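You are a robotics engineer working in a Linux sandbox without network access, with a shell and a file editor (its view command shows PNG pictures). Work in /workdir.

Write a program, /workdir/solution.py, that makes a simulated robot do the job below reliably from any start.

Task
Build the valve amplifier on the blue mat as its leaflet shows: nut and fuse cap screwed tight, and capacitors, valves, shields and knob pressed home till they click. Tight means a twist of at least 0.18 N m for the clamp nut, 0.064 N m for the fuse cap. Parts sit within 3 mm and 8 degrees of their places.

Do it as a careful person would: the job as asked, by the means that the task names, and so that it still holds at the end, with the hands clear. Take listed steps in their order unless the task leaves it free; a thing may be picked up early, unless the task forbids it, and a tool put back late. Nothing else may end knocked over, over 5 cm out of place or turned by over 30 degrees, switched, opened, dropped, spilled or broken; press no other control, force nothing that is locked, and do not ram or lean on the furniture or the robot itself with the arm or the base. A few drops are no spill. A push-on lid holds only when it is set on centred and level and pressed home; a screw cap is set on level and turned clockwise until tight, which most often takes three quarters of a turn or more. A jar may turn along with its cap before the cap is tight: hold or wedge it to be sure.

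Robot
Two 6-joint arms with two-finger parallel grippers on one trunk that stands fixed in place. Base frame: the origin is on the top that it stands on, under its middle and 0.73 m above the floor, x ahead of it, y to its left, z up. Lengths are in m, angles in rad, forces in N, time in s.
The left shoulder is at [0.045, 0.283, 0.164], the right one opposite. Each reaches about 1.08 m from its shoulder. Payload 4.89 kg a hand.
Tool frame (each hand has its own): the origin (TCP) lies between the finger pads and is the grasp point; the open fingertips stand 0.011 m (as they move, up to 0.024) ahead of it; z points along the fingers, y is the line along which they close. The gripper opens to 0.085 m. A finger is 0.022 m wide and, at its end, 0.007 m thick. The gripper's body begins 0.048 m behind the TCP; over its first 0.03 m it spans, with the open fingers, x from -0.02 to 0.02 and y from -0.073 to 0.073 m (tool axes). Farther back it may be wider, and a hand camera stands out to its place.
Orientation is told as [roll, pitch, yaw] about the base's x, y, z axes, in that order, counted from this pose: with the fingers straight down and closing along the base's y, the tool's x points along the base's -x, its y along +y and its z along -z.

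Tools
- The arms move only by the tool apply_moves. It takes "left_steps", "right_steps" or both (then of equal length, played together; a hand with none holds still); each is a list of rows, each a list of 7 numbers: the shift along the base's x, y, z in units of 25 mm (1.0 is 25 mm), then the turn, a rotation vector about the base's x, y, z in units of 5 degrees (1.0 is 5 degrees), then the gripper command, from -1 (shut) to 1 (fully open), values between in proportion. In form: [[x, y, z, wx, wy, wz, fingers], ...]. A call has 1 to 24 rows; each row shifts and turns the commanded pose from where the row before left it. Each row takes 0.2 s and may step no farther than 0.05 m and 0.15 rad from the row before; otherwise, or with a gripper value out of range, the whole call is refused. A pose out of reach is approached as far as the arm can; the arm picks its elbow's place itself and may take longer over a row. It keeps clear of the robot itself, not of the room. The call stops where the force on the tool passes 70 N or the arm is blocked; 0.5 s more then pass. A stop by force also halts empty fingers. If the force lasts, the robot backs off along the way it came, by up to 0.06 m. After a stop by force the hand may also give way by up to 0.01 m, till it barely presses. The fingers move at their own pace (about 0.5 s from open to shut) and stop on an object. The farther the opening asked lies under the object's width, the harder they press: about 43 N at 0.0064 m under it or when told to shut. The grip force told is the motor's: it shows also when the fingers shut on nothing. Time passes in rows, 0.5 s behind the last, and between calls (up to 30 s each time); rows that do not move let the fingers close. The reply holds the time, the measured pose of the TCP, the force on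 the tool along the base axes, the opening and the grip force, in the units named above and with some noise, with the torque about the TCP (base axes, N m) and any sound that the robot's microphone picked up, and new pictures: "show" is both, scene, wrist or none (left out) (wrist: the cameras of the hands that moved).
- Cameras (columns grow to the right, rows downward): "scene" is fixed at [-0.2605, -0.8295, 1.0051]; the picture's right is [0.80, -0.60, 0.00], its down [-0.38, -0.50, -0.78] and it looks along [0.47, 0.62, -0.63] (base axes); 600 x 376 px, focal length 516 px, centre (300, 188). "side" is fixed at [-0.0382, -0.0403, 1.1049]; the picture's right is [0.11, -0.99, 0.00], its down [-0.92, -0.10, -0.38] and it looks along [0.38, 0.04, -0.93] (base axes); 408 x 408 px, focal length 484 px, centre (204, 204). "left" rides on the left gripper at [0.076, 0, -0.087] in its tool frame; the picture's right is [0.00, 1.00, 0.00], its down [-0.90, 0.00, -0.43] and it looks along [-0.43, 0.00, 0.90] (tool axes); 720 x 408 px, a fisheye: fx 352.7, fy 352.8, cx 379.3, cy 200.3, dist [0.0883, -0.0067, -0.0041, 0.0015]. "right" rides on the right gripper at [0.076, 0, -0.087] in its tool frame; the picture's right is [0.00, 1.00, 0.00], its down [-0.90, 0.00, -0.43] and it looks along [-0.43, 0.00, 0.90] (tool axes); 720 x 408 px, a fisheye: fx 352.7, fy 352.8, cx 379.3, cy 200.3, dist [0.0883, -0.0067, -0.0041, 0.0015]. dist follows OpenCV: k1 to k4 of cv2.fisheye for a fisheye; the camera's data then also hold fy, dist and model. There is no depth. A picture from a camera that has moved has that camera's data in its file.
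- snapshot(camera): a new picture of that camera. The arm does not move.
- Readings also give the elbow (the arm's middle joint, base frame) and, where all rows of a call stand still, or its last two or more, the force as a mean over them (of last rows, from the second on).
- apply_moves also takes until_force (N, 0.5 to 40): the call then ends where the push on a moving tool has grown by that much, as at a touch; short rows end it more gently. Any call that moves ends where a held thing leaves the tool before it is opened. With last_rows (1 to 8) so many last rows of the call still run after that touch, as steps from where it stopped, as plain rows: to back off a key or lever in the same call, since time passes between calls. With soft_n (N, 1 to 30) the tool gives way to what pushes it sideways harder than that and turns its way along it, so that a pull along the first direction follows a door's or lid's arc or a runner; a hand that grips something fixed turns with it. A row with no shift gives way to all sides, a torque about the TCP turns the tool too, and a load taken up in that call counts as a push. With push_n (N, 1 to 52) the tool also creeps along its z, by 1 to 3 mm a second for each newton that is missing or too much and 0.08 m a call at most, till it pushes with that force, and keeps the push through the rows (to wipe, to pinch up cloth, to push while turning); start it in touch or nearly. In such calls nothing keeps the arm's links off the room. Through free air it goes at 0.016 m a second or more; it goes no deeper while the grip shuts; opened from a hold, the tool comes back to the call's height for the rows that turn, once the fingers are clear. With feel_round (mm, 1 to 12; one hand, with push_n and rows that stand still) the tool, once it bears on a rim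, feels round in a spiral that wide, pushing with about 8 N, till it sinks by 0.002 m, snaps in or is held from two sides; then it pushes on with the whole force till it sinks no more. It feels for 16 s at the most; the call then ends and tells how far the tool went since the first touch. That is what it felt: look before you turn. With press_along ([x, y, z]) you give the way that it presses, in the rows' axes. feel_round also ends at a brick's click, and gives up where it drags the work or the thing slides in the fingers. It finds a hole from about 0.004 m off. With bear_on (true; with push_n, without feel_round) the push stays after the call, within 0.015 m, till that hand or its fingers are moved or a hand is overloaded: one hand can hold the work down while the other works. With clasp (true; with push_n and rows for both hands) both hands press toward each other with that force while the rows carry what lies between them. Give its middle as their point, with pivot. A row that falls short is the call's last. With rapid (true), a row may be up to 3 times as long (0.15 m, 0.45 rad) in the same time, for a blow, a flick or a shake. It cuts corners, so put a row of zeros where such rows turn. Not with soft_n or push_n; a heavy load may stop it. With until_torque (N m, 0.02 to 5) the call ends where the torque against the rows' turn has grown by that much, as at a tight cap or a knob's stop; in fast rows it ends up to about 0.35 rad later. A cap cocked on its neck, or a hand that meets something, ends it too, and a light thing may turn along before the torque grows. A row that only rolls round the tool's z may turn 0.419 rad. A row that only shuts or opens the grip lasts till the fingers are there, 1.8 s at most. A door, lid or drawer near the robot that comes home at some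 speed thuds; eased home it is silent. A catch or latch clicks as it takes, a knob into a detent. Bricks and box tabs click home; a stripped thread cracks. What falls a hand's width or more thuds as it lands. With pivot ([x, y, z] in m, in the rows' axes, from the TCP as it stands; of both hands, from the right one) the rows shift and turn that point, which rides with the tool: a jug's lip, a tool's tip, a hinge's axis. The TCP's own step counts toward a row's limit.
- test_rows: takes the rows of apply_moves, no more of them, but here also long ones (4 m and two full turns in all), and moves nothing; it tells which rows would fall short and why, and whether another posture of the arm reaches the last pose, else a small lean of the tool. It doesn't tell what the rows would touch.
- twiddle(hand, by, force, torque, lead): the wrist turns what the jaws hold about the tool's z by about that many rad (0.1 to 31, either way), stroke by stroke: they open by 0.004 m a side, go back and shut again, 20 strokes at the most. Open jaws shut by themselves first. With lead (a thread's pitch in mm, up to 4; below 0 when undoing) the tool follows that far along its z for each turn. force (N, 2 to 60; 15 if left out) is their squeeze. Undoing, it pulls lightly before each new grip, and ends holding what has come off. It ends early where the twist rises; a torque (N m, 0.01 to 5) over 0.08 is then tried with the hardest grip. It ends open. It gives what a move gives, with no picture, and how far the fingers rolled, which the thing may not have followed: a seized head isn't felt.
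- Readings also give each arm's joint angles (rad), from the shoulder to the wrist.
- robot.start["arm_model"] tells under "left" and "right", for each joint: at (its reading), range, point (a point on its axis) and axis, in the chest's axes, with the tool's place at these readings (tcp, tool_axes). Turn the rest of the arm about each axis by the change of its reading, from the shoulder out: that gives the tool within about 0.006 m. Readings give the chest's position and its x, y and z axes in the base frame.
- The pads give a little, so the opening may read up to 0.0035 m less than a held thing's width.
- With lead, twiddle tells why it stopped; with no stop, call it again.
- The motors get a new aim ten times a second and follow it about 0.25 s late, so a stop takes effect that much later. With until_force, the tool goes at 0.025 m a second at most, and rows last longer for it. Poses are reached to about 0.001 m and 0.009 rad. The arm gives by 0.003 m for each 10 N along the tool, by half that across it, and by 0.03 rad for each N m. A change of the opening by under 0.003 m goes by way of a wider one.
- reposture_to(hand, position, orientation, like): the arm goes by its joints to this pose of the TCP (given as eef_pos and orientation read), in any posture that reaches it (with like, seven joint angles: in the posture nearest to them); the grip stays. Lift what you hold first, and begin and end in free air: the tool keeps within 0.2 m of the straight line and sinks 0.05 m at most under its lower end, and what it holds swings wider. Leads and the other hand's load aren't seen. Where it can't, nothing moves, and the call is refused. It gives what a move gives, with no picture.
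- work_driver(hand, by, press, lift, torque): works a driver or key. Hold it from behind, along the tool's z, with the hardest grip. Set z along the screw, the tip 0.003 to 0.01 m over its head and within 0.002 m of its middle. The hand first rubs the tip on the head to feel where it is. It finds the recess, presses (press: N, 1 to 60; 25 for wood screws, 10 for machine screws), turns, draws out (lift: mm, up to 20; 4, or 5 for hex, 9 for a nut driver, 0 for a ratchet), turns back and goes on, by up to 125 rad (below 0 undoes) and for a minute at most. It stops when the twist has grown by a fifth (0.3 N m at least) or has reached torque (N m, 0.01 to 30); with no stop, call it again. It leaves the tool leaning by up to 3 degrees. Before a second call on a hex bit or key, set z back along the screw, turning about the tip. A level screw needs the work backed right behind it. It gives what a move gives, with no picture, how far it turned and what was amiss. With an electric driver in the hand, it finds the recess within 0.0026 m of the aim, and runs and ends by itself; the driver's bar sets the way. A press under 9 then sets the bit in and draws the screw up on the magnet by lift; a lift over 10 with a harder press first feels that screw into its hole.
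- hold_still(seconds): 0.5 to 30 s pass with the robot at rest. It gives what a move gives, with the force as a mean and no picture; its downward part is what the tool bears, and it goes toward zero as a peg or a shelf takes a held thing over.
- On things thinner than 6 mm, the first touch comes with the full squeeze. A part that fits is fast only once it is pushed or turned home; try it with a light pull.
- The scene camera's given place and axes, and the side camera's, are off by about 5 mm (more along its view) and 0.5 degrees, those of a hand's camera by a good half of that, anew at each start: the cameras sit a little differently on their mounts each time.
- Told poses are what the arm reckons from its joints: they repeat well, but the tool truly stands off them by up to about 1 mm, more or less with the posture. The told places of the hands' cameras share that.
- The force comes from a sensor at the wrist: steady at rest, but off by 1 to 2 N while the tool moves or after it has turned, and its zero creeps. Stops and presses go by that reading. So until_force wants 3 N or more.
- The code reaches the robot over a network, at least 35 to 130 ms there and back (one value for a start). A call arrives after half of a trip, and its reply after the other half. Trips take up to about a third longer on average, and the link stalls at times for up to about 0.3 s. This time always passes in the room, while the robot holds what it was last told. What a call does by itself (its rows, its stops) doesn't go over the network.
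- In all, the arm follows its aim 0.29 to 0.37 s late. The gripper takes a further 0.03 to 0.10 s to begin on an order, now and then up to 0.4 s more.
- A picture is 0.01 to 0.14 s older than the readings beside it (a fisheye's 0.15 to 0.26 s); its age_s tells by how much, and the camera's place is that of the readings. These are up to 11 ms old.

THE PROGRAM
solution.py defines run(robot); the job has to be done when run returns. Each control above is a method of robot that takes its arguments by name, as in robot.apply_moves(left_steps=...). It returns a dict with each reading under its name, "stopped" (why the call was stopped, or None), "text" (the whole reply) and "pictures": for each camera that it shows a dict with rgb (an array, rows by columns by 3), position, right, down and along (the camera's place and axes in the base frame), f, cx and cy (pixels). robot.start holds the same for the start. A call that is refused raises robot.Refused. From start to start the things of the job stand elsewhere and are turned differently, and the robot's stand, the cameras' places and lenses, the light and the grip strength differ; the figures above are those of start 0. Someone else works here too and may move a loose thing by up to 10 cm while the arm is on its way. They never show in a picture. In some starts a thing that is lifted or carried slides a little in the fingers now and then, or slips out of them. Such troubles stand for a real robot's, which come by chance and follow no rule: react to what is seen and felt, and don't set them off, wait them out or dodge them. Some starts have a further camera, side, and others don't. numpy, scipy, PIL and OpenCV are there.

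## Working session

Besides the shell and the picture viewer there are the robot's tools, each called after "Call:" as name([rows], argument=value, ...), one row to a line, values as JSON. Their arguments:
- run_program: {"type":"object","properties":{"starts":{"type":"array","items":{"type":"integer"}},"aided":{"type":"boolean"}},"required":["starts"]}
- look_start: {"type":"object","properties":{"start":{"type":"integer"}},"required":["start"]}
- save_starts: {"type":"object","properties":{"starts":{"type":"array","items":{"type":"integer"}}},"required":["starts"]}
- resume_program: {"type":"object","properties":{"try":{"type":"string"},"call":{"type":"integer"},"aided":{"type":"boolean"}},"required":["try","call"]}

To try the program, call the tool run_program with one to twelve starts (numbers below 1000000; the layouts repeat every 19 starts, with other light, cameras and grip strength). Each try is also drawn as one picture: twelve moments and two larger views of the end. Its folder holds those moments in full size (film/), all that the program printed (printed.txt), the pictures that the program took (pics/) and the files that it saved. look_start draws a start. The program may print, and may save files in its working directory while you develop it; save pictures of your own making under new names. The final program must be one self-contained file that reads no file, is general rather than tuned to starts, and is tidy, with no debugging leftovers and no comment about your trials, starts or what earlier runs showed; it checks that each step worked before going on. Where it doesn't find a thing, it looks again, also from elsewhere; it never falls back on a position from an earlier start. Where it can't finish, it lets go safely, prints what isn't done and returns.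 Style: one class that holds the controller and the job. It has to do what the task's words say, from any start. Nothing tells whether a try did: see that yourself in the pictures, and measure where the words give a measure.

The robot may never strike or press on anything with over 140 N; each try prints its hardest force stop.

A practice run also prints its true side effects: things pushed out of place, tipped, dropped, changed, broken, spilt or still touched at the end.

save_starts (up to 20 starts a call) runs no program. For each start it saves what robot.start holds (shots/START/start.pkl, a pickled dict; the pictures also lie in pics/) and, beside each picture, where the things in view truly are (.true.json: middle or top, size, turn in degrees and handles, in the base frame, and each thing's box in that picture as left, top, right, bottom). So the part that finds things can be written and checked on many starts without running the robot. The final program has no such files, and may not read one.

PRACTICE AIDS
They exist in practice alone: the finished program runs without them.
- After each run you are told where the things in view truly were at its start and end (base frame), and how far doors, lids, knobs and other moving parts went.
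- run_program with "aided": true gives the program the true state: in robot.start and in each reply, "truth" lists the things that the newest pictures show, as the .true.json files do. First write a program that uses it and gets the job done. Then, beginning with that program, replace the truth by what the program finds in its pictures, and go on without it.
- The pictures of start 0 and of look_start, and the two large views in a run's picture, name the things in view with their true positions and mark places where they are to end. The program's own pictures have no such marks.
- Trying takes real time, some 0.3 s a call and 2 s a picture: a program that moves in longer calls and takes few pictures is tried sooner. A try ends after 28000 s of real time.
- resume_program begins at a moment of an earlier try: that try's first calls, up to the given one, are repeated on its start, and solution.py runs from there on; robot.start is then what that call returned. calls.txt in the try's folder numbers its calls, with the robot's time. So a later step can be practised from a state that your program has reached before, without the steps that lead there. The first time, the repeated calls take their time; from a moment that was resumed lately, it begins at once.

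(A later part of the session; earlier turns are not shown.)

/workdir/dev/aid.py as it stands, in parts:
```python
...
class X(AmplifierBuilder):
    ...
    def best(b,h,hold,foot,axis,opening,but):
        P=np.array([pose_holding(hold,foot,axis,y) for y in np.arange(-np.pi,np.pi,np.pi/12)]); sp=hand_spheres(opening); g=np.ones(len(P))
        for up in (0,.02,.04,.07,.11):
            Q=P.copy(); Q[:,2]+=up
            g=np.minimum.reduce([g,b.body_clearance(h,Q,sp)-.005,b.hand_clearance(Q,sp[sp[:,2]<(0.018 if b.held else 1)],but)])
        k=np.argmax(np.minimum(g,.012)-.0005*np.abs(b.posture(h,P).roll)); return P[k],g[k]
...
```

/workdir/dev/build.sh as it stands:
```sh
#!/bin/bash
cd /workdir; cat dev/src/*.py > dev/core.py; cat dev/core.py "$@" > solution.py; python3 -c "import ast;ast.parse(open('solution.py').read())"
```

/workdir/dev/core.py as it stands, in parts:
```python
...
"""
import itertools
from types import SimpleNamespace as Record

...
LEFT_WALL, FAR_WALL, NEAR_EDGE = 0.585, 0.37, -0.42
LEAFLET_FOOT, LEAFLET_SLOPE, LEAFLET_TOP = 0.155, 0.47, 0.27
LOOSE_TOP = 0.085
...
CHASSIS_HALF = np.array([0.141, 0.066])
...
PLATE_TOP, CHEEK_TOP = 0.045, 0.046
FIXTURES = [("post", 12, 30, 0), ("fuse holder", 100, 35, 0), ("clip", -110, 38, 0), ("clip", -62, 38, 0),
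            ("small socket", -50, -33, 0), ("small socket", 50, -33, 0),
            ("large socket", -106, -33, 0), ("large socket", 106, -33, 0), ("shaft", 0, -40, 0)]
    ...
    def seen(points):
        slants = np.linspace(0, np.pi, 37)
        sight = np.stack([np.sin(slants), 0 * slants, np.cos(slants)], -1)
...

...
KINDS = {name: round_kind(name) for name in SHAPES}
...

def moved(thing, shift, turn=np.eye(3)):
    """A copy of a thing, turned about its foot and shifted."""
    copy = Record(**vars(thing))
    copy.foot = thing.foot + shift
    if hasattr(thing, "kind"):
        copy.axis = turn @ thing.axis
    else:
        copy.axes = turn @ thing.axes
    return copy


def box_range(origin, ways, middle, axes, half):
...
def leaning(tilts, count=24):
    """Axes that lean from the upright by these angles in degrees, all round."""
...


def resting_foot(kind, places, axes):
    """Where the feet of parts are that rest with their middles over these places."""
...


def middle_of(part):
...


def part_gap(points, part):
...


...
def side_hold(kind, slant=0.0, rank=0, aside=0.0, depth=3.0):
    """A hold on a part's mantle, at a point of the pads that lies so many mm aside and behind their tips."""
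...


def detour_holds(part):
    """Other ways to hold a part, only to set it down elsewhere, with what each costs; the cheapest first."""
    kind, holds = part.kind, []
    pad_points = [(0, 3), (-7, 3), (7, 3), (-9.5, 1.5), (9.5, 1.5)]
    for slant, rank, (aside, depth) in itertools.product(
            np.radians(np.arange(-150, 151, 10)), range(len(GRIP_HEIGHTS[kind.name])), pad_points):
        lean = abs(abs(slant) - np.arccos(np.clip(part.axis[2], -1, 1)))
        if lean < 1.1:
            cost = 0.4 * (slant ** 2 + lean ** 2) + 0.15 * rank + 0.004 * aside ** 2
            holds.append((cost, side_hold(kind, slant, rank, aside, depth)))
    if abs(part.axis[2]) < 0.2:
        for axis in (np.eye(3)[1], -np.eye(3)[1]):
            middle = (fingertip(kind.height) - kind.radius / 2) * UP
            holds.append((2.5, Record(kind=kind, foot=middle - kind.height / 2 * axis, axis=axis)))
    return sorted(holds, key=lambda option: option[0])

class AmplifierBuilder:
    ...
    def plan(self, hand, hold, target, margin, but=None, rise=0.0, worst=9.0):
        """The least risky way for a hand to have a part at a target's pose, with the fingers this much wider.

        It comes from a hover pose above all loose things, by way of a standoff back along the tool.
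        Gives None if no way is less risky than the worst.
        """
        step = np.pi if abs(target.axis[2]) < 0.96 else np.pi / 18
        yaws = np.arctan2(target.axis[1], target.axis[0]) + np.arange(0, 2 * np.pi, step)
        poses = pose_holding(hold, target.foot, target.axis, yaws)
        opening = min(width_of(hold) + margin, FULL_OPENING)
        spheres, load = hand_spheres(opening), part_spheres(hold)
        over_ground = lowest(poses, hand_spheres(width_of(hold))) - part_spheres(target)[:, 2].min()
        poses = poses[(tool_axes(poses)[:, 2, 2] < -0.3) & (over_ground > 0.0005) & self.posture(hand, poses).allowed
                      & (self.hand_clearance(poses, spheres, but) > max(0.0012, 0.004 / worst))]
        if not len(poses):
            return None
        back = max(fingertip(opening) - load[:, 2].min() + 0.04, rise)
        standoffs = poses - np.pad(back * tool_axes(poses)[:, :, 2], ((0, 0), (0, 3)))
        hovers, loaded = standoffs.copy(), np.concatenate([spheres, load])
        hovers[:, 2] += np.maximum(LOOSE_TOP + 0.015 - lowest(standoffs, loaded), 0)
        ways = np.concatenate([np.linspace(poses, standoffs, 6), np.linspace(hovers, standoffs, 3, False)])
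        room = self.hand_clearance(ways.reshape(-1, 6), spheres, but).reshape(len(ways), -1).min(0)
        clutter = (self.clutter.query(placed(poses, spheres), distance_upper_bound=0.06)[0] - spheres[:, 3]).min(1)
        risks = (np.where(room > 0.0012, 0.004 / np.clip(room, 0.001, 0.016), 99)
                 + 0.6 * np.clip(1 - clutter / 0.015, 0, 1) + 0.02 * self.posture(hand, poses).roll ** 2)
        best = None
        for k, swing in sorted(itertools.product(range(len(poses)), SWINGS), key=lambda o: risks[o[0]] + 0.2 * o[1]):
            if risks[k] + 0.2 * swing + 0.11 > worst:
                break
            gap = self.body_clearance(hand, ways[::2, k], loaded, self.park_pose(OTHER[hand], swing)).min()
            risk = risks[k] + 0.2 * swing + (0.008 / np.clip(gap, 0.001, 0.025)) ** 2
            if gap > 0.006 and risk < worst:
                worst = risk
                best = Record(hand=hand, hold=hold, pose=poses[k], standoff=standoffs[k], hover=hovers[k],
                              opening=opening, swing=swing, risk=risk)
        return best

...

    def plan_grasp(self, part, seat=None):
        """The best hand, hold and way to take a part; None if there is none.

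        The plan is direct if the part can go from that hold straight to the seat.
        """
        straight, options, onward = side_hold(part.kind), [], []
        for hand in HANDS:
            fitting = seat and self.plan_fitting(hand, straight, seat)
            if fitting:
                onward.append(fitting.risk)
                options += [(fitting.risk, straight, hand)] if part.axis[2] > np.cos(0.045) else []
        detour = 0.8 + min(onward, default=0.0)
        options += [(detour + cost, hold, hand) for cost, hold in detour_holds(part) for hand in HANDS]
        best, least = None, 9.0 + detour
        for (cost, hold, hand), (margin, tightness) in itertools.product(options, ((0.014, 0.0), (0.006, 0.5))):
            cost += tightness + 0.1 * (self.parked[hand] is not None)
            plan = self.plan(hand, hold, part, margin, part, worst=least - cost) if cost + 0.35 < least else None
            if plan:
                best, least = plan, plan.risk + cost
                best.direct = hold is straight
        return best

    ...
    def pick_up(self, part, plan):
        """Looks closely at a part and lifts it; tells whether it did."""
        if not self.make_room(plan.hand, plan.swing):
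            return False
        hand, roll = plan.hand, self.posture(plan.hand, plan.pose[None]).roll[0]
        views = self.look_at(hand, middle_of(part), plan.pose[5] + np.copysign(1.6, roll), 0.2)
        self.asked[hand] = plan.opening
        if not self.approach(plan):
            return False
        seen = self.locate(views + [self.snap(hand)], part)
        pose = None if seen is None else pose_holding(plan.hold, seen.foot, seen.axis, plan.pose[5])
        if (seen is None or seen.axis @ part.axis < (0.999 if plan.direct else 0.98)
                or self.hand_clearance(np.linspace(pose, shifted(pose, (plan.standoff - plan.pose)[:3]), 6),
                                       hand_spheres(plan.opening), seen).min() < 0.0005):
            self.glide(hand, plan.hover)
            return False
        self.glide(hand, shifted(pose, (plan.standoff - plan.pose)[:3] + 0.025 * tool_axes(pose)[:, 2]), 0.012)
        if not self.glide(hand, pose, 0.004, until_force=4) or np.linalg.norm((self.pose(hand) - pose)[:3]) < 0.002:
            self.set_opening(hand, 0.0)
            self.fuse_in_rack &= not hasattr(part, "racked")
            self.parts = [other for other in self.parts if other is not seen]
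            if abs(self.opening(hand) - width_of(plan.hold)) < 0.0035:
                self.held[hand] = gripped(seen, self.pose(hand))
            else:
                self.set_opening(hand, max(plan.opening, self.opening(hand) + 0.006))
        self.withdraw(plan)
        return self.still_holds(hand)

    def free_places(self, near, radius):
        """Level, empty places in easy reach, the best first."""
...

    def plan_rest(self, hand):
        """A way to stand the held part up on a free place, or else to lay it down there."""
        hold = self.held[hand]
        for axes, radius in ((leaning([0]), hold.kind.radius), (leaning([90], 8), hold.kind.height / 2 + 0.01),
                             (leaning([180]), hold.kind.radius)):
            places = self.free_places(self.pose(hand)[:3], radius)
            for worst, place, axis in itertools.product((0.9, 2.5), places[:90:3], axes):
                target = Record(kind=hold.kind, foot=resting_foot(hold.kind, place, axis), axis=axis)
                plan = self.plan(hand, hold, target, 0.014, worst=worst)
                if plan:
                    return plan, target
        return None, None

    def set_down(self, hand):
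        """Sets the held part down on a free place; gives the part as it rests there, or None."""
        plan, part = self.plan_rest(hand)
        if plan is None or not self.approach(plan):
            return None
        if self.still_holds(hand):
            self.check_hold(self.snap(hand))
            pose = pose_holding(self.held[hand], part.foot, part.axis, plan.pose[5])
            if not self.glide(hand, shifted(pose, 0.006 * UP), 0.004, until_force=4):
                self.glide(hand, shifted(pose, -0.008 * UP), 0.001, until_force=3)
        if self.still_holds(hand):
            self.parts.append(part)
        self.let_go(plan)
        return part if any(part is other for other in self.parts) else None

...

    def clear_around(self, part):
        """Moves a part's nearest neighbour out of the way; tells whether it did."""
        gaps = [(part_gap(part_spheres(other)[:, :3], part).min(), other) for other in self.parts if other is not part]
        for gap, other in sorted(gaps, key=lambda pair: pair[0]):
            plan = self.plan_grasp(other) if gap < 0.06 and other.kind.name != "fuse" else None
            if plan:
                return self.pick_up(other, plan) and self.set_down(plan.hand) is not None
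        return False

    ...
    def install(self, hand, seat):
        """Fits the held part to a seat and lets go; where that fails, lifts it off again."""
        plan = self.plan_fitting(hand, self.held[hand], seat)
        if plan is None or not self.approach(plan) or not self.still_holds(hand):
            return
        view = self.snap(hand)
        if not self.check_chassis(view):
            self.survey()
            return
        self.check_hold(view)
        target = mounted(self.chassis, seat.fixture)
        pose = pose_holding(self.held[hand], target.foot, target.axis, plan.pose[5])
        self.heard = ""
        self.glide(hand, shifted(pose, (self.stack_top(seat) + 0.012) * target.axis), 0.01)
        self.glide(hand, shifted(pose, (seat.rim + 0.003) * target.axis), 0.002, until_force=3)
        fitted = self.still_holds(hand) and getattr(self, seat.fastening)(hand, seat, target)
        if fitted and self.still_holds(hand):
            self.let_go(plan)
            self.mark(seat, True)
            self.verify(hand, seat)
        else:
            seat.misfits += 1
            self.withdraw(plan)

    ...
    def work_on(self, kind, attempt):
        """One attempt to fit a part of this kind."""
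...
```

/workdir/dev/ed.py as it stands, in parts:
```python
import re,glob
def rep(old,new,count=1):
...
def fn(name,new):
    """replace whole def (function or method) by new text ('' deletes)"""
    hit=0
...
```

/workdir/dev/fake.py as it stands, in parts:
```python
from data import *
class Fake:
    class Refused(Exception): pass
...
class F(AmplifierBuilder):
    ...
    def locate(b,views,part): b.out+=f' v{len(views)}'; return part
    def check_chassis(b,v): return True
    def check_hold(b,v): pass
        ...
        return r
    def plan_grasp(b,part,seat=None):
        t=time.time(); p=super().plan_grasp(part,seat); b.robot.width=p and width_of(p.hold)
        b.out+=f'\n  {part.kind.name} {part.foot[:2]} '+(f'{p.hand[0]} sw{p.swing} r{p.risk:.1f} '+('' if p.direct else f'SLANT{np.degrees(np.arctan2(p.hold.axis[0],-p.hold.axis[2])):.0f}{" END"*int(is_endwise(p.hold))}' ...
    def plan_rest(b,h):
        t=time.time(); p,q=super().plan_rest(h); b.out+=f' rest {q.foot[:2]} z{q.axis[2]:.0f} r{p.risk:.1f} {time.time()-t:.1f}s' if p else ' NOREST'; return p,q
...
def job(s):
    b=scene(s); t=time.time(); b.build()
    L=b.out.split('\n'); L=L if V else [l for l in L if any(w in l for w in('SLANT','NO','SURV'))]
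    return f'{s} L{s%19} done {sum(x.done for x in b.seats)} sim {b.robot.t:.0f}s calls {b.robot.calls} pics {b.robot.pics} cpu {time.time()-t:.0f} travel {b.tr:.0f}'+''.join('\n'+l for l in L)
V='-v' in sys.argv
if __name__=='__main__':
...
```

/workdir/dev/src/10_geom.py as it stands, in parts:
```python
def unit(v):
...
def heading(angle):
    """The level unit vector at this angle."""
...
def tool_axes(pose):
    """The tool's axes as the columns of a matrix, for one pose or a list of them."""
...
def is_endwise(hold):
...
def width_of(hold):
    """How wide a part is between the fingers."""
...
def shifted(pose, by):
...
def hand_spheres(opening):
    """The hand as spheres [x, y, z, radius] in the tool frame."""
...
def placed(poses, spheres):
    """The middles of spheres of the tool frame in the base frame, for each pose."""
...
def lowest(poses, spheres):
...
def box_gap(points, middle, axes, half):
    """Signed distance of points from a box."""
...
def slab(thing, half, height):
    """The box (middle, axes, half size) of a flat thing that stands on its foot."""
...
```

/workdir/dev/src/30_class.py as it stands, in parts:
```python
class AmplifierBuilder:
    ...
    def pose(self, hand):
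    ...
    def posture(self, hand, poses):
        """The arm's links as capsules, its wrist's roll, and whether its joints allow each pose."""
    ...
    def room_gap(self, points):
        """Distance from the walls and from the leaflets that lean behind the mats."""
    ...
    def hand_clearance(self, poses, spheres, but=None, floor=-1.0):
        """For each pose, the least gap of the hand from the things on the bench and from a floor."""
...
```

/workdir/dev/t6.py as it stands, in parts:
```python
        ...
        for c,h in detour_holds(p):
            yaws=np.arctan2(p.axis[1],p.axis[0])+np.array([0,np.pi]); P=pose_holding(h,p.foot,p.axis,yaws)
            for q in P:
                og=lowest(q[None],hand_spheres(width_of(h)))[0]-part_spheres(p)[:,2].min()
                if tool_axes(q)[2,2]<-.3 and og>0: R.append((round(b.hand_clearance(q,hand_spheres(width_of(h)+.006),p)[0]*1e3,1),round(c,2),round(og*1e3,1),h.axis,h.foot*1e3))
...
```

```bash
cd /workdir/dev; python3 - <<'E'
from ed import *
rep("LEAFLET_FOOT, LEAFLET_SLOPE, LEAFLET_TOP = 0.155, 0.47, 0.27","LEAFLET_FOOT, LEAFLET_SLOPE, LEAFLET_TOP = 0.167, 0.577, 0.27")
fn('pose_holding','''
def cross_axis(hold):
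    """The axis of the tool that is sure to run across a part held so."""
    return np.eye(3)[0 if is_endwise(hold) else 1]


def pose_holding(hold, target, across):
    """The pose that brings a held part to a target's pose, with the tool's cross axis near each way given."""
    frames = []
    for along, second in ((target.axis, across), (hold.axis, cross_axis(hold))):
        third = unit(np.cross(along, second))
        frames.append(np.stack([along + 0 * third, np.cross(third, along), third], -1))
    axes = frames[0] @ frames[1].T
    angles = Rotation.from_matrix(axes * [-1.0, 1.0, -1.0]).as_euler("xyz")
    return np.concatenate([target.foot - axes @ hold.foot, angles], -1)
''')
fn('part_spheres','''
def all_round(axis, count):
    """Unit vectors in even steps round an axis; the first is level."""
    return Rotation.from_rotvec(np.arange(count)[:, None] * 2 * np.pi / count * axis).apply(
        heading(np.arctan2(axis[1], axis[0]) + np.pi / 2))


def part_spheres(part):
    """Points on a part's mantle, as spheres without radius."""
    ring = all_round(part.axis, 8) * part.kind.radius
    points = part.foot + np.linspace(0, part.kind.height, 5)[:, None, None] * part.axis + ring
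    return np.pad(points.reshape(-1, 3), ((0, 0), (0, 1)))
''')
rep('''        step = np.pi if abs(target.axis[2]) < 0.96 else np.pi / 18
        yaws = np.arctan2(target.axis[1], target.axis[0]) + np.arange(0, 2 * np.pi, step)
        poses = pose_holding(hold, target.foot, target.axis, yaws)
''','''        across = all_round(target.axis, 36)
        poses = pose_holding(hold, target, across[np.abs(across[:, 2]) < 0.55])
''')
rep('''                 + 0.6 * np.clip(1 - clutter / 0.015, 0, 1) + 0.02 * self.posture(hand, poses).roll ** 2)''',
'''                 + 0.6 * np.clip(1 - clutter / 0.015, 0, 1) + 0.02 * self.posture(hand, poses).roll ** 2
                 + 1.5 * np.abs(tool_axes(poses)[:, 2, 1]))''')
rep('''        hovers, loaded = standoffs.copy(), np.concatenate([spheres, load])
        hovers[:, 2] += np.maximum(LOOSE_TOP + 0.015 - lowest(standoffs, loaded), 0)''','''        hovers = standoffs.copy()
        hovers[:, 2] += np.maximum(LOOSE_TOP + 0.015 - lowest(standoffs, np.concatenate([spheres, load])), 0)''')
rep("ways[::2, k], loaded,","ways[::2, k], spheres,")
rep("opening=opening, swing=swing, risk=risk)","across=tool_axes(poses[k]) @ cross_axis(hold), opening=opening, swing=swing, risk=risk)")
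rep("pose_holding(plan.hold, seen.foot, seen.axis, plan.pose[5])","pose_holding(plan.hold, seen, plan.across)")
rep("pose_holding(self.held[hand], part.foot, part.axis, plan.pose[5])","pose_holding(self.held[hand], part, plan.across)")
rep("pose_holding(self.held[hand], target.foot, target.axis, plan.pose[5])","pose_holding(self.held[hand], target, plan.across)")
rep('''                best, least = plan, plan.risk + cost
                best.direct = hold is straight''','''                best, least = plan, plan.risk + cost
                best.direct, best.trouble = hold is straight, least - detour''')
fn('build','''
    def hemmed_in(self, part):
        """Whether a part will be much harder to take at its own step than it is while the chassis is bare."""
        if box_gap(middle_of(part), *slab(self.chassis, CHASSIS_HALF, PLATE_TOP)) > 0.07 or part.kind.name == "fuse":
            return False
        earlier = list(itertools.takewhile(lambda seat: seat.kind is not part.kind, self.seats))
        later = copy.copy(self)
        later.chassis = Record(**dict(vars(self.chassis), fixtures=FIXTURES + [seat.fixture for seat in earlier]))
        later.parts = [other for other in self.parts if all(other.kind is not seat.kind for seat in earlier)]
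        now, then = self.plan_grasp(part), later.plan_grasp(part)
        return then is None or (now is not None and now.trouble + 0.5 < then.trouble)

    def clear_chassis(self):
        """Moves those parts away from the chassis that the work on it would hem in."""
        for part in 2 * list(self.parts):
            if any(part is other for other in self.parts) and self.hemmed_in(part):
                self.move_aside(part)

    def build(self):
        """Works through the leaflet, always at the first step that is not done."""
        self.clear_chassis()
        attempts = dict.fromkeys(KINDS, 0)
        while not all(seat.done for seat in self.seats) and not any(self.held.values()):
            kind = next(seat.kind for seat in self.seats if not seat.done)
            if attempts[kind.name] > 6:
                return
            wanted = self.wanted(kind)
            self.work_on(kind, attempts[kind.name])
            attempts[kind.name] += self.wanted(kind) >= wanted
''')
fn('clear_around','''
    def move_aside(self, part):
        """Moves a part to a free place; tells whether it did."""
        plan = self.plan_grasp(part)
        return plan is not None and self.pick_up(part, plan) and self.set_down(plan.hand) is not None

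    def clear_around(self, part):
        """Moves the nearest of a part's neighbours that can be moved; tells whether it did."""
        gaps = [(part_gap(part_spheres(other)[:, :3], part).min(), other) for other in self.parts
                if other is not part and other.kind.name != "fuse"]
        return any(gap < 0.06 and self.move_aside(other) for gap, other in sorted(gaps, key=lambda pair: pair[0]))
''')
rep("import itertools\n","import copy\nimport itertools\n")
fn('moved','''
def moved(thing, shift, turn=np.eye(3)):
    """A copy of a thing, turned about its foot and shifted."""
    other = copy.copy(thing)
    other.foot = thing.foot + shift
    if hasattr(thing, "kind"):
        other.axis = turn @ thing.axis
    else:
        other.axes = turn @ thing.axes
    return other
''')
s=open('fake.py').read()
s=s.replace("b.robot.width=p and width_of(p.hold)","pass").replace("    def check_chassis(","    def pick_up(b,part,p): b.robot.width=width_of(p.hold); b.out+=' PICK'*(not p.direct); return super().pick_up(part,p)\n    def check_chassis(").replace("('SLANT','NO','SURV')","('PICK','NO','SURV')")
open('fake.py','w').write(s)
E
./build.sh; OMP_NUM_THREADS=1 timeout 200 python3 fake.py 2>&1 | cut -c1-200 | head -90
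```

```text
20 L1 done 14 sim 413s calls 207 pics 42 cpu 8 travel 1
21 L2 done 14 sim 485s calls 238 pics 48 cpu 10 travel 1
  small valve [0.12 0.03] r sw0.0 r0.4 SLANT10 0.4s PICK v2 rest [0.17 0.03] z1 r0.4 0.0s put(sw0.0 r0.4)
  shield [ 0.23 -0.19] r sw0.0 r0.5 SLANT-10 0.6s PICK v2 rest [ 0.29 -0.13] z1 r0.4 0.0s put(sw0.0 r0.4)
22 L3 done 14 sim 458s calls 224 pics 45 cpu 9 travel 1
  shield [ 0.18 -0.38] r sw0.0 r0.5 SLANT-20 1.1s PICK v2 rest [ 0.29 -0.27] z1 r0.4 0.0s put(sw0.0 r0.4)
/workdir/dev/core.py:1348: UserWarning: Gimbal lock detected. Setting third angle to zero since it is not possible to uniquely determine all angles.
  plan = self.plan(hand, hold, target, 0.014, worst=worst)
23 L4 done 4 sim 1246s calls 602 pics 120 cpu 87 travel 2
  fuse cap [ 0.33 -0.1 ] NOPLAN 4.5s
  fuse cap [ 0.33 -0.1 ] NOPLAN 4.3s
  large valve [ 0.35 -0.01] r sw0.0 r1.8 SLANT90 6.3s PICK v2 rest [0.23 0.21] z0 r0.4 0.4s put(sw0.0 r0.4)
  fuse cap [ 0.33 -0.1 ] r sw0.0 r1.8 SLANT180 END 4.5s PICK v2 rest [ 0.38 -0.23] z0 r0.4 0.4s put(sw0.0 r0.4)
  fuse cap [ 0.38 -0.23] r sw0.0 r0.4 SLANT-80 0.5s PICK v2 rest [ 0.38 -0.23] z0 r0.4 0.4s put(sw0.0 r0.4)
  fuse cap [ 0.38 -0.23] r sw0.0 r0.4 SLANT-80 0.5s PICK v2 rest [ 0.38 -0.23] z0 r0.4 0.4s put(sw0.0 r0.4)
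  fuse cap [ 0.38 -0.23] r sw0.0 r0.4 SLANT-80 0.5s PICK v2 rest [ 0.38 -0.23] z0 r0.4 0.4s put(sw0.0 r0.4)
  fuse cap [ 0.38 -0.23] r sw0.0 r0.4 SLANT-80 0.5s PICK v2 rest [ 0.38 -0.23] z0 r0.4 0.4s put(sw0.0 r0.4)
  fuse cap [ 0.38 -0.23] r sw0.0 r0.4 SLANT-80 0.5s PICK v2 rest [ 0.38 -0.23] z0 r0.4 0.4s put(sw0.0 r0.4)
  fuse cap [ 0.38 -0.23] r sw0.0 r0.4 SLANT-80 0.5s PICK v2 rest [ 0.38 -0.23] z0 r0.4 0.4s put(sw0.0 r0.4)
  fuse cap [ 0.38 -0.23] r sw0.0 r0.4 SLANT-80 0.5s PICK v2 rest [ 0.38 -0.23] z0 r0.4 0.4s put(sw0.0 r0.4)
  fuse cap [ 0.38 -0.23] r sw0.0 r0.4 SLANT-80 0.5s PICK v2 rest [ 0.38 -0.23] z0 r0.4 0.4s put(sw0.0 r0.4)
  fuse cap [ 0.38 -0.23] r sw0.0 r0.4 SLANT-80 0.5s PICK v2 rest [ 0.38 -0.23] z0 r0.4 0.4s put(sw0.0 r0.4) SURVEY
  fuse cap [ 0.38 -0.23] r sw0.0 r0.4 SLANT-80 0.5s PICK v2 rest [ 0.38 -0.23] z0 r0.4 0.4s put(sw0.0 r0.4)
  fuse cap [ 0.38 -0.23] r sw0.0 r0.4 SLANT-80 0.5s PICK v2 rest [ 0.38 -0.23] z0 r0.4 0.3s put(sw0.0 r0.4)
  fuse cap [ 0.38 -0.23] r sw0.0 r0.4 SLANT-80 0.5s PICK v2 rest [ 0.38 -0.23] z0 r0.4 0.4s put(sw0.0 r0.4)
  fuse cap [ 0.38 -0.23] r sw0.0 r0.4 SLANT-80 0.5s PICK v2 rest [ 0.38 -0.23] z0 r0.4 0.4s put(sw0.0 r0.4)
  fuse cap [ 0.38 -0.23] r sw0.0 r0.4 SLANT-80 0.5s PICK v2 rest [ 0.38 -0.23] z0 r0.4 0.4s put(sw0.0 r0.4)
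  fuse cap [ 0.38 -0.23] r sw0.0 r0.4 SLANT-80 0.4s PICK v2 rest [ 0.38 -0.23] z0 r0.4 0.3s put(sw0.0 r0.4)
  fuse cap [ 0.38 -0.23] r sw0.0 r0.4 SLANT-80 0.3s PICK v2 rest [ 0.38 -0.23] z0 r0.4 0.3s put(sw0.0 r0.4)
  fuse cap [ 0.38 -0.23] r sw0.0 r0.4 SLANT-80 0.5s PICK v2 rest [ 0.38 -0.23] z0 r0.4 0.4s put(sw0.0 r0.4)
  fuse cap [ 0.38 -0.23] r sw0.0 r0.4 SLANT-80 0.5s PICK v2 rest [ 0.38 -0.23] z0 r0.4 0.4s put(sw0.0 r0.4)
  fuse cap [ 0.38 -0.23] r sw0.0 r0.4 SLANT-80 0.5s PICK v2 rest [ 0.38 -0.23] z0 r0.4 0.4s put(sw0.0 r0.4)
  fuse cap [ 0.38 -0.23] r sw0.0 r0.4 SLANT-80 0.5s PICK v2 rest [ 0.38 -0.23] z0 r0.4 0.4s put(sw0.0 r0.4)
  fuse cap [ 0.38 -0.23] r sw0.0 r0.4 SLANT-80 0.5s PICK v2 rest [ 0.38 -0.23] z0 r0.4 0.4s put(sw0.0 r0.4)
  fuse cap [ 0.38 -0.23] r sw0.0 r0.4 SLANT-80 0.5s PICK v2 rest [ 0.38 -0.23] z0 r0.4 0.4s put(sw0.0 r0.4)
  fuse cap [ 0.38 -0.23] r sw0.0 r0.4 SLANT-80 0.5s PICK v2 rest [ 0.38 -0.23] z0 r0.4 0.4s put(sw0.0 r0.4)
  fuse cap [ 0.38 -0.23] r sw0.0 r0.4 SLANT-80 0.5s PICK v2 rest [ 0.38 -0.23] z0 r0.4 0.4s put(sw0.0 r0.4) SURVEY
  fuse cap [ 0.38 -0.23] r sw0.0 r0.4 SLANT-80 0.5s PICK v2 rest [ 0.38 -0.23] z0 r0.4 0.4s put(sw0.0 r0.4)
  fuse cap [ 0.38 -0.23] r sw0.0 r0.4 SLANT-80 0.5s PICK v2 rest [ 0.38 -0.23] z0 r0.4 0.4s put(sw0.0 r0.4)
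  fuse cap [ 0.38 -0.23] r sw0.0 r0.4 SLANT-80 0.5s PICK v2 rest [ 0.38 -0.23] z0 r0.4 0.4s put(sw0.0 r0.4)
  fuse cap [ 0.38 -0.23] r sw0.0 r0.4 SLANT-80 0.5s PICK v2 rest [ 0.38 -0.23] z0 r0.4 0.3s put(sw0.0 r0.4)
  fuse cap [ 0.38 -0.23] r sw0.0 r0.4 SLANT-80 0.5s PICK v2 rest [ 0.38 -0.23] z0 r0.4 0.3s put(sw0.0 r0.4)
  fuse cap [ 0.38 -0.23] r sw0.0 r0.4 SLANT-80 0.4s PICK v2 rest [ 0.38 -0.23] z0 r0.4 0.4s put(sw0.0 r0.4)
  fuse cap [ 0.38 -0.23] r sw0.0 r0.4 SLANT-80 0.5s PICK v2 rest [ 0.38 -0.23] z0 r0.4 0.4s put(sw0.0 r0.4)
  fuse cap [ 0.38 -0.23] r sw0.0 r0.4 SLANT-80 0.4s PICK v2 rest [ 0.38 -0.23] z0 r0.4 0.4s put(sw0.0 r0.4)
  fuse cap [ 0.38 -0.23] r sw0.0 r0.4 SLANT-80 0.5s PICK v2 rest [ 0.38 -0.23] z0 r0.4 0.4s put(sw0.0 r0.4)
  fuse cap [ 0.38 -0.23] r sw0.0 r0.4 SLANT-80 0.5s PICK v2 rest [ 0.38 -0.23] z0 r0.4 0.4s put(sw0.0 r0.4)
24 L5 done 14 sim 504s calls 241 pics 48 cpu 9 travel 1
  capacitor [-0.03  0.08] l sw0.0 r0.4 SLANT-10 0.9s PICK v2 rest [ 0.31 -0.07] z1 r0.4 0.0s put(sw0.0 r0.4)
  shield [0.08 0.  ] r sw0.0 r0.5 SLANT30 0.9s PICK v2 rest [ 0.29 -0.07] z1 r0.4 0.1s put(sw0.0 r0.4)
26 L7 done 14 sim 523s calls 252 pics 51 cpu 12 travel 1
  fuse cap [ 0.04 -0.07] r sw0.0 r0.8 SLANT-20 2.2s PICK v2 rest [0.29 0.21] z1 r0.4 0.1s put(sw0.0 r0.4)
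  small valve [ 0.38 -0.52] r sw0.0 r0.5 SLANT-40 0.8s PICK v2 rest [ 0.39 -0.25] z1 r0.4 0.0s put(sw0.0 r0.4)
  large valve [0.1  0.03] r sw0.0 r0.4 SLANT20 0.7s PICK v2 rest [0.29 0.21] z1 r0.4 0.1s put(sw0.0 r0.4)
27 L8 done 14 sim 447s calls 222 pics 45 cpu 6 travel 1
  shield [ 0.14 -0.06] r sw0.0 r0.5 SLANT0 0.3s PICK v2 rest [ 0.33 -0.11] z1 r0.4 0.0s put(sw0.0 r0.4)
28 L9 done 8 sim 1480s calls 680 pics 135 cpu 67 travel 2
  fuse cap [ 0.47 -0.3 ] r sw0.0 r0.9 SLANT0 31.6s PICK v2 rest [ 0.35 -0.25] z1 r0.4 0.0s put(sw0.0 r0.4)
  capacitor [ 0.09 -0.01] r sw0.0 r0.6 SLANT30 0.8s PICK v2 rest [0.25 0.21] z1 r0.4 0.1s put(sw0.0 r0.4)
  small valve [ 0.21 -0.29] l sw0.5 r1.1 SLANT-70 2.0s PICK v2 rest [ 0.2  -0.21] z0 r0.4 0.4s put(sw0.0 r0.4)
  small valve [ 0.2  -0.21] l sw0.0 r0.4 SLANT-60 0.2s PICK v2 rest [ 0.2  -0.21] z0 r0.4 0.4s put(sw0.0 r0.4)
  small valve [ 0.2  -0.21] l sw0.0 r0.4 SLANT-60 0.2s PICK v2 rest [ 0.2  -0.21] z0 r0.4 0.4s put(sw0.0 r0.4)
  small valve [ 0.2  -0.21] l sw0.0 r0.4 SLANT-60 0.2s PICK v2 rest [ 0.2  -0.21] z0 r0.4 0.4s put(sw0.0 r0.4)
  small valve [ 0.2  -0.21] l sw0.0 r0.4 SLANT-60 0.2s PICK v2 rest [ 0.2  -0.21] z0 r0.4 0.5s put(sw0.0 r0.4)
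  small valve [ 0.2  -0.21] l sw0.0 r0.4 SLANT-60 0.2s PICK v2 rest [ 0.2  -0.21] z0 r0.4 0.4s put(sw0.0 r0.4)
  small valve [ 0.2  -0.21] l sw0.0 r0.4 SLANT-60 0.2s PICK v2 rest [ 0.2  -0.21] z0 r0.4 0.4s put(sw0.0 r0.4)
  small valve [ 0.2  -0.21] l sw0.0 r0.4 SLANT-60 0.2s PICK v2 rest [ 0.2  -0.21] z0 r0.4 0.4s put(sw0.0 r0.4)
  small valve [ 0.2  -0.21] l sw0.0 r0.4 SLANT-60 0.2s PICK v2 rest [ 0.2  -0.21] z0 r0.4 0.5s put(sw0.0 r0.4)
  small valve [ 0.2  -0.21] l sw0.0 r0.4 SLANT-60 0.2s PICK v2 rest [ 0.2  -0.21] z0 r0.4 0.5s put(sw0.0 r0.4) SURVEY
  small valve [ 0.2  -0.21] l sw0.0 r0.4 SLANT-60 0.2s PICK v2 rest [ 0.2  -0.21] z0 r0.4 0.4s put(sw0.0 r0.4)
  small valve [ 0.2  -0.21] l sw0.0 r0.4 SLANT-60 0.2s PICK v2 rest [ 0.2  -0.21] z0 r0.4 0.5s put(sw0.0 r0.4)
  small valve [ 0.2  -0.21] l sw0.0 r0.4 SLANT-60 0.2s PICK v2 rest [ 0.2  -0.21] z0 r0.4 0.5s put(sw0.0 r0.4)
  small valve [ 0.2  -0.21] l sw0.0 r0.4 SLANT-60 0.2s PICK v2 rest [ 0.2  -0.21] z0 r0.4 0.5s put(sw0.0 r0.4)
  small valve [ 0.2  -0.21] l sw0.0 r0.4 SLANT-60 0.2s PICK v2 rest [ 0.2  -0.21] z0 r0.4 0.5s put(sw0.0 r0.4)
  small valve [ 0.2  -0.21] l sw0.0 r0.4 SLANT-60 0.2s PICK v2 rest [ 0.2  -0.21] z0 r0.4 0.4s put(sw0.0 r0.4)
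  small valve [ 0.2  -0.21] l sw0.0 r0.4 SLANT-60 0.2s PICK v2 rest [ 0.2  -0.21] z0 r0.4 0.5s put(sw0.0 r0.4)
  small valve [ 0.2  -0.21] l sw0.0 r0.4 SLANT-60 0.2s PICK v2 rest [ 0.2  -0.21] z0 r0.4 0.4s put(sw0.0 r0.4)
  small valve [ 0.2  -0.21] l sw0.0 r0.4 SLANT-60 0.2s PICK v2 rest [ 0.2  -0.21] z0 r0.4 0.4s put(sw0.0 r0.4)
  small valve [ 0.2  -0.21] l sw0.0 r0.4 SLANT-60 0.2s PICK v2 rest [ 0.2  -0.21] z0 r0.4 0.5s put(sw0.0 r0.4)
  small valve [ 0.2  -0.21] l sw0.0 r0.4 SLANT-60 0.2s PICK v2 rest [ 0.2  -0.21] z0 r0.4 0.5s put(sw0.0 r0.4)
  small valve [ 0.2  -0.21] l sw0.0 r0.4 SLANT-60 0.2s PICK v2 rest [ 0.2  -0.21] z0 r0.4 0.5s put(sw0.0 r0.4)
  small valve [ 0.2  -0.21] l sw0.0 r0.4 SLANT-60 0.2s PICK v2 rest [ 0.2  -0.21] z0 r0.4 0.5s put(sw0.0 r0.4)
  small valve [ 0.2  -0.21] l sw0.0 r0.4 SLANT-60 0.2s PICK v2 rest [ 0.2  -0.21] z0 r0.4 0.5s put(sw0.0 r0.4)
  small valve [ 0.2  -0.21] l sw0.0 r0.4 SLANT-60 0.3s PICK v2 rest [ 0.2  -0.21] z0 r0.4 0.5s put(sw0.0 r0.4) SURVEY
  small valve [ 0.2  -0.21] l sw0.0 r0.4 SLANT-60 0.2s PICK v2 rest [ 0.2  -0.21] z0 r0.4 0.5s put(sw0.0 r0.4)
  small valve [ 0.2  -0.21] l sw0.0 r0.4 SLANT-60 0.2s PICK v2 rest [ 0.2  -0.21] z0 r0.4 0.4s put(sw0.0 r0.4)
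  small valve [ 0.2  -0.21] l sw0.0 r0.4 SLANT-60 0.2s PICK v2 rest [ 0.2  -0.21] z0 r0.4 0.5s put(sw0.0 r0.4)
  small valve [ 0.2  -0.21] l sw0.0 r0.4 SLANT-60 0.2s PICK v2 rest [ 0.2  -0.21] z0 r0.4 0.5s put(sw0.0 r0.4)
  small valve [ 0.2  -0.21] l sw0.0 r0.4 SLANT-60 0.2s PICK v2 rest [ 0.2  -0.21] z0 r0.4 0.4s put(sw0.0 r0.4)
  small valve [ 0.2  -0.21] l sw0.0 r0.4 SLANT-60 0.2s PICK v2 rest [ 0.2  -0.21] z0 r0.4 0.4s put(sw0.0 r0.4)
```

```bash
cd /workdir/dev; python3 - <<'E'
from ed import *
rep('''    angles = Rotation.from_matrix(axes * [-1.0, 1.0, -1.0]).as_euler("xyz")
    return np.concatenate([target.foot - axes @ hold.foot, angles], -1)''','''    angles = (np.arctan2(axes[..., 2, 1], -axes[..., 2, 2]), np.arcsin(np.clip(axes[..., 2, 0], -1, 1)),
              np.arctan2(-axes[..., 1, 0], -axes[..., 0, 0]))
    return np.concatenate([target.foot - axes @ hold.foot, np.stack(angles, -1)], -1)''')
rep('''            holds.append((cost, side_hold(kind, slant, rank, aside, depth)))''','''            hold = side_hold(kind, slant, rank, aside, depth)
            over_ground = ((spheres[:, :3] - hold.foot) @ hold.axis - 1.2 * spheres[:, 3]).min()
            can_stand = over_ground > 0.001 and abs(slant) < 1.1
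            holds.append((cost + 2.0 * (not can_stand), hold))''')
rep('''    kind, holds = part.kind, []
    pad_points''','''    kind, holds = part.kind, []
    spheres = hand_spheres(2 * kind.radius)
    pad_points''')
rep("holds.append((2.5, Record","holds.append((4.0, Record")
rep('''                      & (self.hand_clearance(poses, spheres, but) > max(0.0012, 0.004 / worst))]''','''                      & ((self.room_gap(placed(poses, spheres)) - spheres[:, 3]).min(1) > 0.006)
                      & (self.hand_clearance(poses, spheres, but) > max(0.0012, 0.004 / worst))]''')
s=open('fake.py').read()
s=s.replace("for l in L)\n","for l in list(dict.fromkeys(re.sub(r' [0-2]\\.\\ds','',l) for l in L))[:20 if V else 7])\n").replace("from data import *","from data import *\nimport re")
open('fake.py','w').write(s)
E
./build.sh; OMP_NUM_THREADS=1 timeout 200 python3 fake.py 23 28 29 31 32 34 36 37 2>&1 | cut -c1-200 | head -60
```

```text
23 L4 done 4 sim 1246s calls 602 pics 120 cpu 101 travel 2
  fuse cap [ 0.33 -0.1 ] NOPLAN 4.2s
  fuse cap [ 0.33 -0.1 ] NOPLAN 4.3s
  large valve [ 0.35 -0.01] r sw0.0 r1.8 SLANT90 6.5s PICK v2 rest [0.23 0.21] z0 r0.4 put(sw0.0 r0.4)
  fuse cap [ 0.33 -0.1 ] r sw0.0 r1.8 SLANT180 END 4.7s PICK v2 rest [ 0.38 -0.23] z0 r0.4 put(sw0.0 r0.4)
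  fuse cap [ 0.38 -0.23] r sw0.0 r0.4 SLANT-80 PICK v2 rest [ 0.38 -0.23] z0 r0.4 put(sw0.0 r0.4)
  fuse cap [ 0.38 -0.23] r sw0.0 r0.4 SLANT-80 PICK v2 rest [ 0.38 -0.23] z0 r0.4 put(sw0.0 r0.4) SURVEY
28 L9 done 14 sim 657s calls 306 pics 60 cpu 18 travel 2
  fuse cap [ 0.47 -0.3 ] r sw0.0 r0.9 SLANT0 PICK v2 rest [ 0.35 -0.25] z1 r0.4 put(sw0.0 r0.4)
  capacitor [ 0.09 -0.01] r sw0.0 r0.6 SLANT30 PICK v2 rest [0.25 0.21] z1 r0.4 put(sw0.0 r0.4)
  small valve [ 0.21 -0.29] l sw0.5 r1.1 SLANT-70 PICK v2 rest [ 0.2  -0.21] z0 r0.4 put(sw0.0 r0.4)
  small valve [ 0.2  -0.21] l sw0.0 r0.6 SLANT-50 PICK v2 rest [ 0.25 -0.25] z1 r0.5 put(sw0.0 r0.5)
  shield [ 0.16 -0.3 ] l sw0.5 r0.5 SLANT-10 PICK v2 rest [ 0.23 -0.21] z1 r0.4 put(sw0.0 r0.4)
  shield [ 0.14 -0.02] l sw0.0 r0.4 SLANT10 PICK v2 rest [0.25 0.21] z1 r0.4 put(sw0.0 r0.4)
29 L10 done 14 sim 521s calls 251 pics 51 cpu 12 travel 1
  transformer [ 0.11 -0.04] l sw0.0 r0.4 SLANT20 PICK v2 rest [0.31 0.27] z1 r0.4 put(sw0.0 r0.4)
  small valve [ 0.48 -0.57] r sw0.0 r0.7 SLANT40 PICK v2 rest [ 0.33 -0.27] z1 r0.4 put(sw0.0 r0.4)
  shield [ 0.19 -0.14] r sw0.0 r0.4 SLANT0 PICK v2 rest [ 0.17 -0.17] z1 r0.4 put(sw0.0 r0.4)
31 L12 done 14 sim 446s calls 220 pics 45 cpu 9 travel 1
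  dish [ 0.09 -0.05] r sw0.0 r0.5 SLANT20 PICK v2 rest [0.25 0.17] z1 r0.4 put(sw0.0 r0.4)
32 L13 done 14 sim 454s calls 224 pics 45 cpu 11 travel 1
  small valve [ 0.48 -0.48] r sw0.0 r0.6 SLANT50 PICK v2 rest [ 0.29 -0.19] z1 r0.4 put(sw0.0 r0.4)
34 L15 done 14 sim 501s calls 239 pics 48 cpu 18 travel 1
  fuse cap [ 0.15 -0.29] r sw0.0 r0.4 SLANT20 PICK v2 rest [ 0.27 -0.27] z1 r0.4 put(sw0.0 r0.4)
  large valve [0.42 0.23] r sw0.0 r1.0 SLANT60 PICK v2 rest [0.37 0.31] z1 r1.5 4.6s put(sw0.0 r1.5)
36 L17 done 14 sim 511s calls 242 pics 48 cpu 13 travel 2
  small valve [0.38 0.43] l sw0.0 r0.5 SLANT60 PICK v2 rest [0.33 0.35] z0 r0.5 5.2s put(sw0.0 r0.5)
  small valve [0.33 0.35] l sw0.0 r0.4 SLANT-50 PICK v2 rest [0.39 0.39] z1 r0.5 put(sw0.0 r0.5)
37 L18 done 14 sim 515s calls 250 pics 51 cpu 9 travel 1
  transformer [0.11 0.05] l sw0.0 r0.4 SLANT-20 PICK v2 rest [ 0.25 -0.19] z1 r0.4 put(sw0.0 r0.4)
  capacitor [ 0.33 -0.24] l sw0.0 r0.4 SLANT0 PICK v2 rest [ 0.27 -0.19] z1 r0.4 put(sw0.0 r0.4)
  shield [ 0.07 -0.08] r sw0.0 r0.6 SLANT-10 PICK v2 rest [ 0.17 -0.15] z1 r0.4 put(sw0.0 r0.4)
```

```bash
cd /workdir/dev; python3 - <<'E'
from ed import *
rep("cost = 0.4 * (slant ** 2 + lean ** 2)","cost = 0.7 * slant ** 2 + 0.3 * lean ** 2")
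rep("def plan_grasp(self, part, seat=None):","def plan_grasp(self, part, seat=None, worst=12.0):")
rep("best, least = None, 9.0 + detour","best, least = None, worst + detour")
fn('plan_rest','''
    def plan_rest(self, hand):
        """A way to stand the held part up on a free place, or else to lay it where it can be taken better."""
        hold = self.held[hand]
        for axes, radius in ((leaning([0]), hold.kind.radius), (leaning([90], 8), hold.kind.height / 2 + 0.01),
                             (leaning([180]), hold.kind.radius)):
            places = self.free_places(self.pose(hand)[:3], radius)
            for worst, place, axis in itertools.product((0.9, 2.5), places[:90:3], axes):
                target = Record(kind=hold.kind, foot=resting_foot(hold.kind, place, axis), axis=axis)
                plan = self.plan(hand, hold, target, 0.014, worst=worst)
                if plan and (abs(axis[2]) > 0.5 or self.plan_grasp(target, worst=1.2 + worst)):
                    return plan, target
        return None, None
''')
s=open('fake.py').read()
s=s.replace("def plan_grasp(b,part,seat=None):","def plan_grasp(b,part,seat=None,**k):\n        if k: return super().plan_grasp(part,seat,**k)")
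open('fake.py','w').write(s)
E
./build.sh; OMP_NUM_THREADS=1 timeout 200 python3 fake.py 23 28 34 36 2>&1 | cut -c1-200 | head -60
```

```text
23 L4 done 14 sim 595s calls 281 pics 57 cpu 53 travel 1
  fuse cap [ 0.33 -0.1 ] NOPLAN 3.9s
  fuse cap [ 0.33 -0.1 ] NOPLAN 4.1s
  large valve [ 0.35 -0.01] r sw0.0 r1.8 SLANT90 5.1s PICK v2 rest [0.23 0.21] z0 r0.4 put(sw0.0 r0.4)
  fuse cap [ 0.33 -0.1 ] r sw0.0 r1.8 SLANT180 END 3.8s PICK v2 rest [ 0.38 -0.24] z0 r0.4 put(sw0.0 r0.4)
  fuse cap [ 0.38 -0.24] r sw0.0 r0.8 SLANT-50 PICK v2 rest [ 0.37 -0.23] z1 r0.9 put(sw0.0 r0.9)
  capacitor [ 0.14 -0.21] r sw0.0 r0.4 SLANT10 PICK v2 rest [ 0.37 -0.25] z1 r0.4 put(sw0.0 r0.4)
  large valve [0.23 0.21] r sw0.0 r0.4 SLANT-40 PICK v2 rest [0.27 0.23] z1 r0.4 put(sw0.0 r0.4)
28 L9 done 14 sim 657s calls 306 pics 60 cpu 19 travel 3
  fuse cap [ 0.47 -0.3 ] r sw0.0 r0.9 SLANT0 3.0s PICK v2 rest [ 0.35 -0.25] z1 r0.4 put(sw0.0 r0.4)
  capacitor [ 0.09 -0.01] r sw0.0 r0.6 SLANT30 PICK v2 rest [0.25 0.21] z1 r0.4 put(sw0.0 r0.4)
  small valve [ 0.21 -0.29] l sw0.5 r1.1 SLANT-70 PICK v2 rest [ 0.2  -0.21] z0 r0.4 put(sw0.0 r0.4)
  small valve [ 0.2  -0.21] l sw0.0 r0.6 SLANT-50 PICK v2 rest [ 0.25 -0.25] z1 r0.5 put(sw0.0 r0.5)
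  shield [ 0.16 -0.3 ] l sw0.5 r0.5 SLANT-10 PICK v2 rest [ 0.23 -0.21] z1 r0.4 put(sw0.0 r0.4)
  shield [ 0.14 -0.02] l sw0.0 r0.4 SLANT10 PICK v2 rest [0.25 0.21] z1 r0.4 put(sw0.0 r0.4)
34 L15 done 14 sim 501s calls 239 pics 48 cpu 19 travel 1
  fuse cap [ 0.15 -0.29] r sw0.0 r0.4 SLANT20 PICK v2 rest [ 0.27 -0.27] z1 r0.4 put(sw0.0 r0.4)
  large valve [0.42 0.23] r sw0.0 r1.0 SLANT60 4.4s PICK v2 rest [0.37 0.31] z1 r1.5 4.8s put(sw0.0 r1.5)
36 L17 done 14 sim 511s calls 242 pics 48 cpu 16 travel 2
  small valve [0.38 0.43] l sw0.0 r0.5 SLANT60 PICK v2 rest [0.33 0.35] z0 r0.5 6.6s put(sw0.0 r0.5)
  small valve [0.33 0.35] l sw0.0 r0.4 SLANT-50 PICK v2 rest [0.39 0.39] z1 r0.5 put(sw0.0 r0.5)
```

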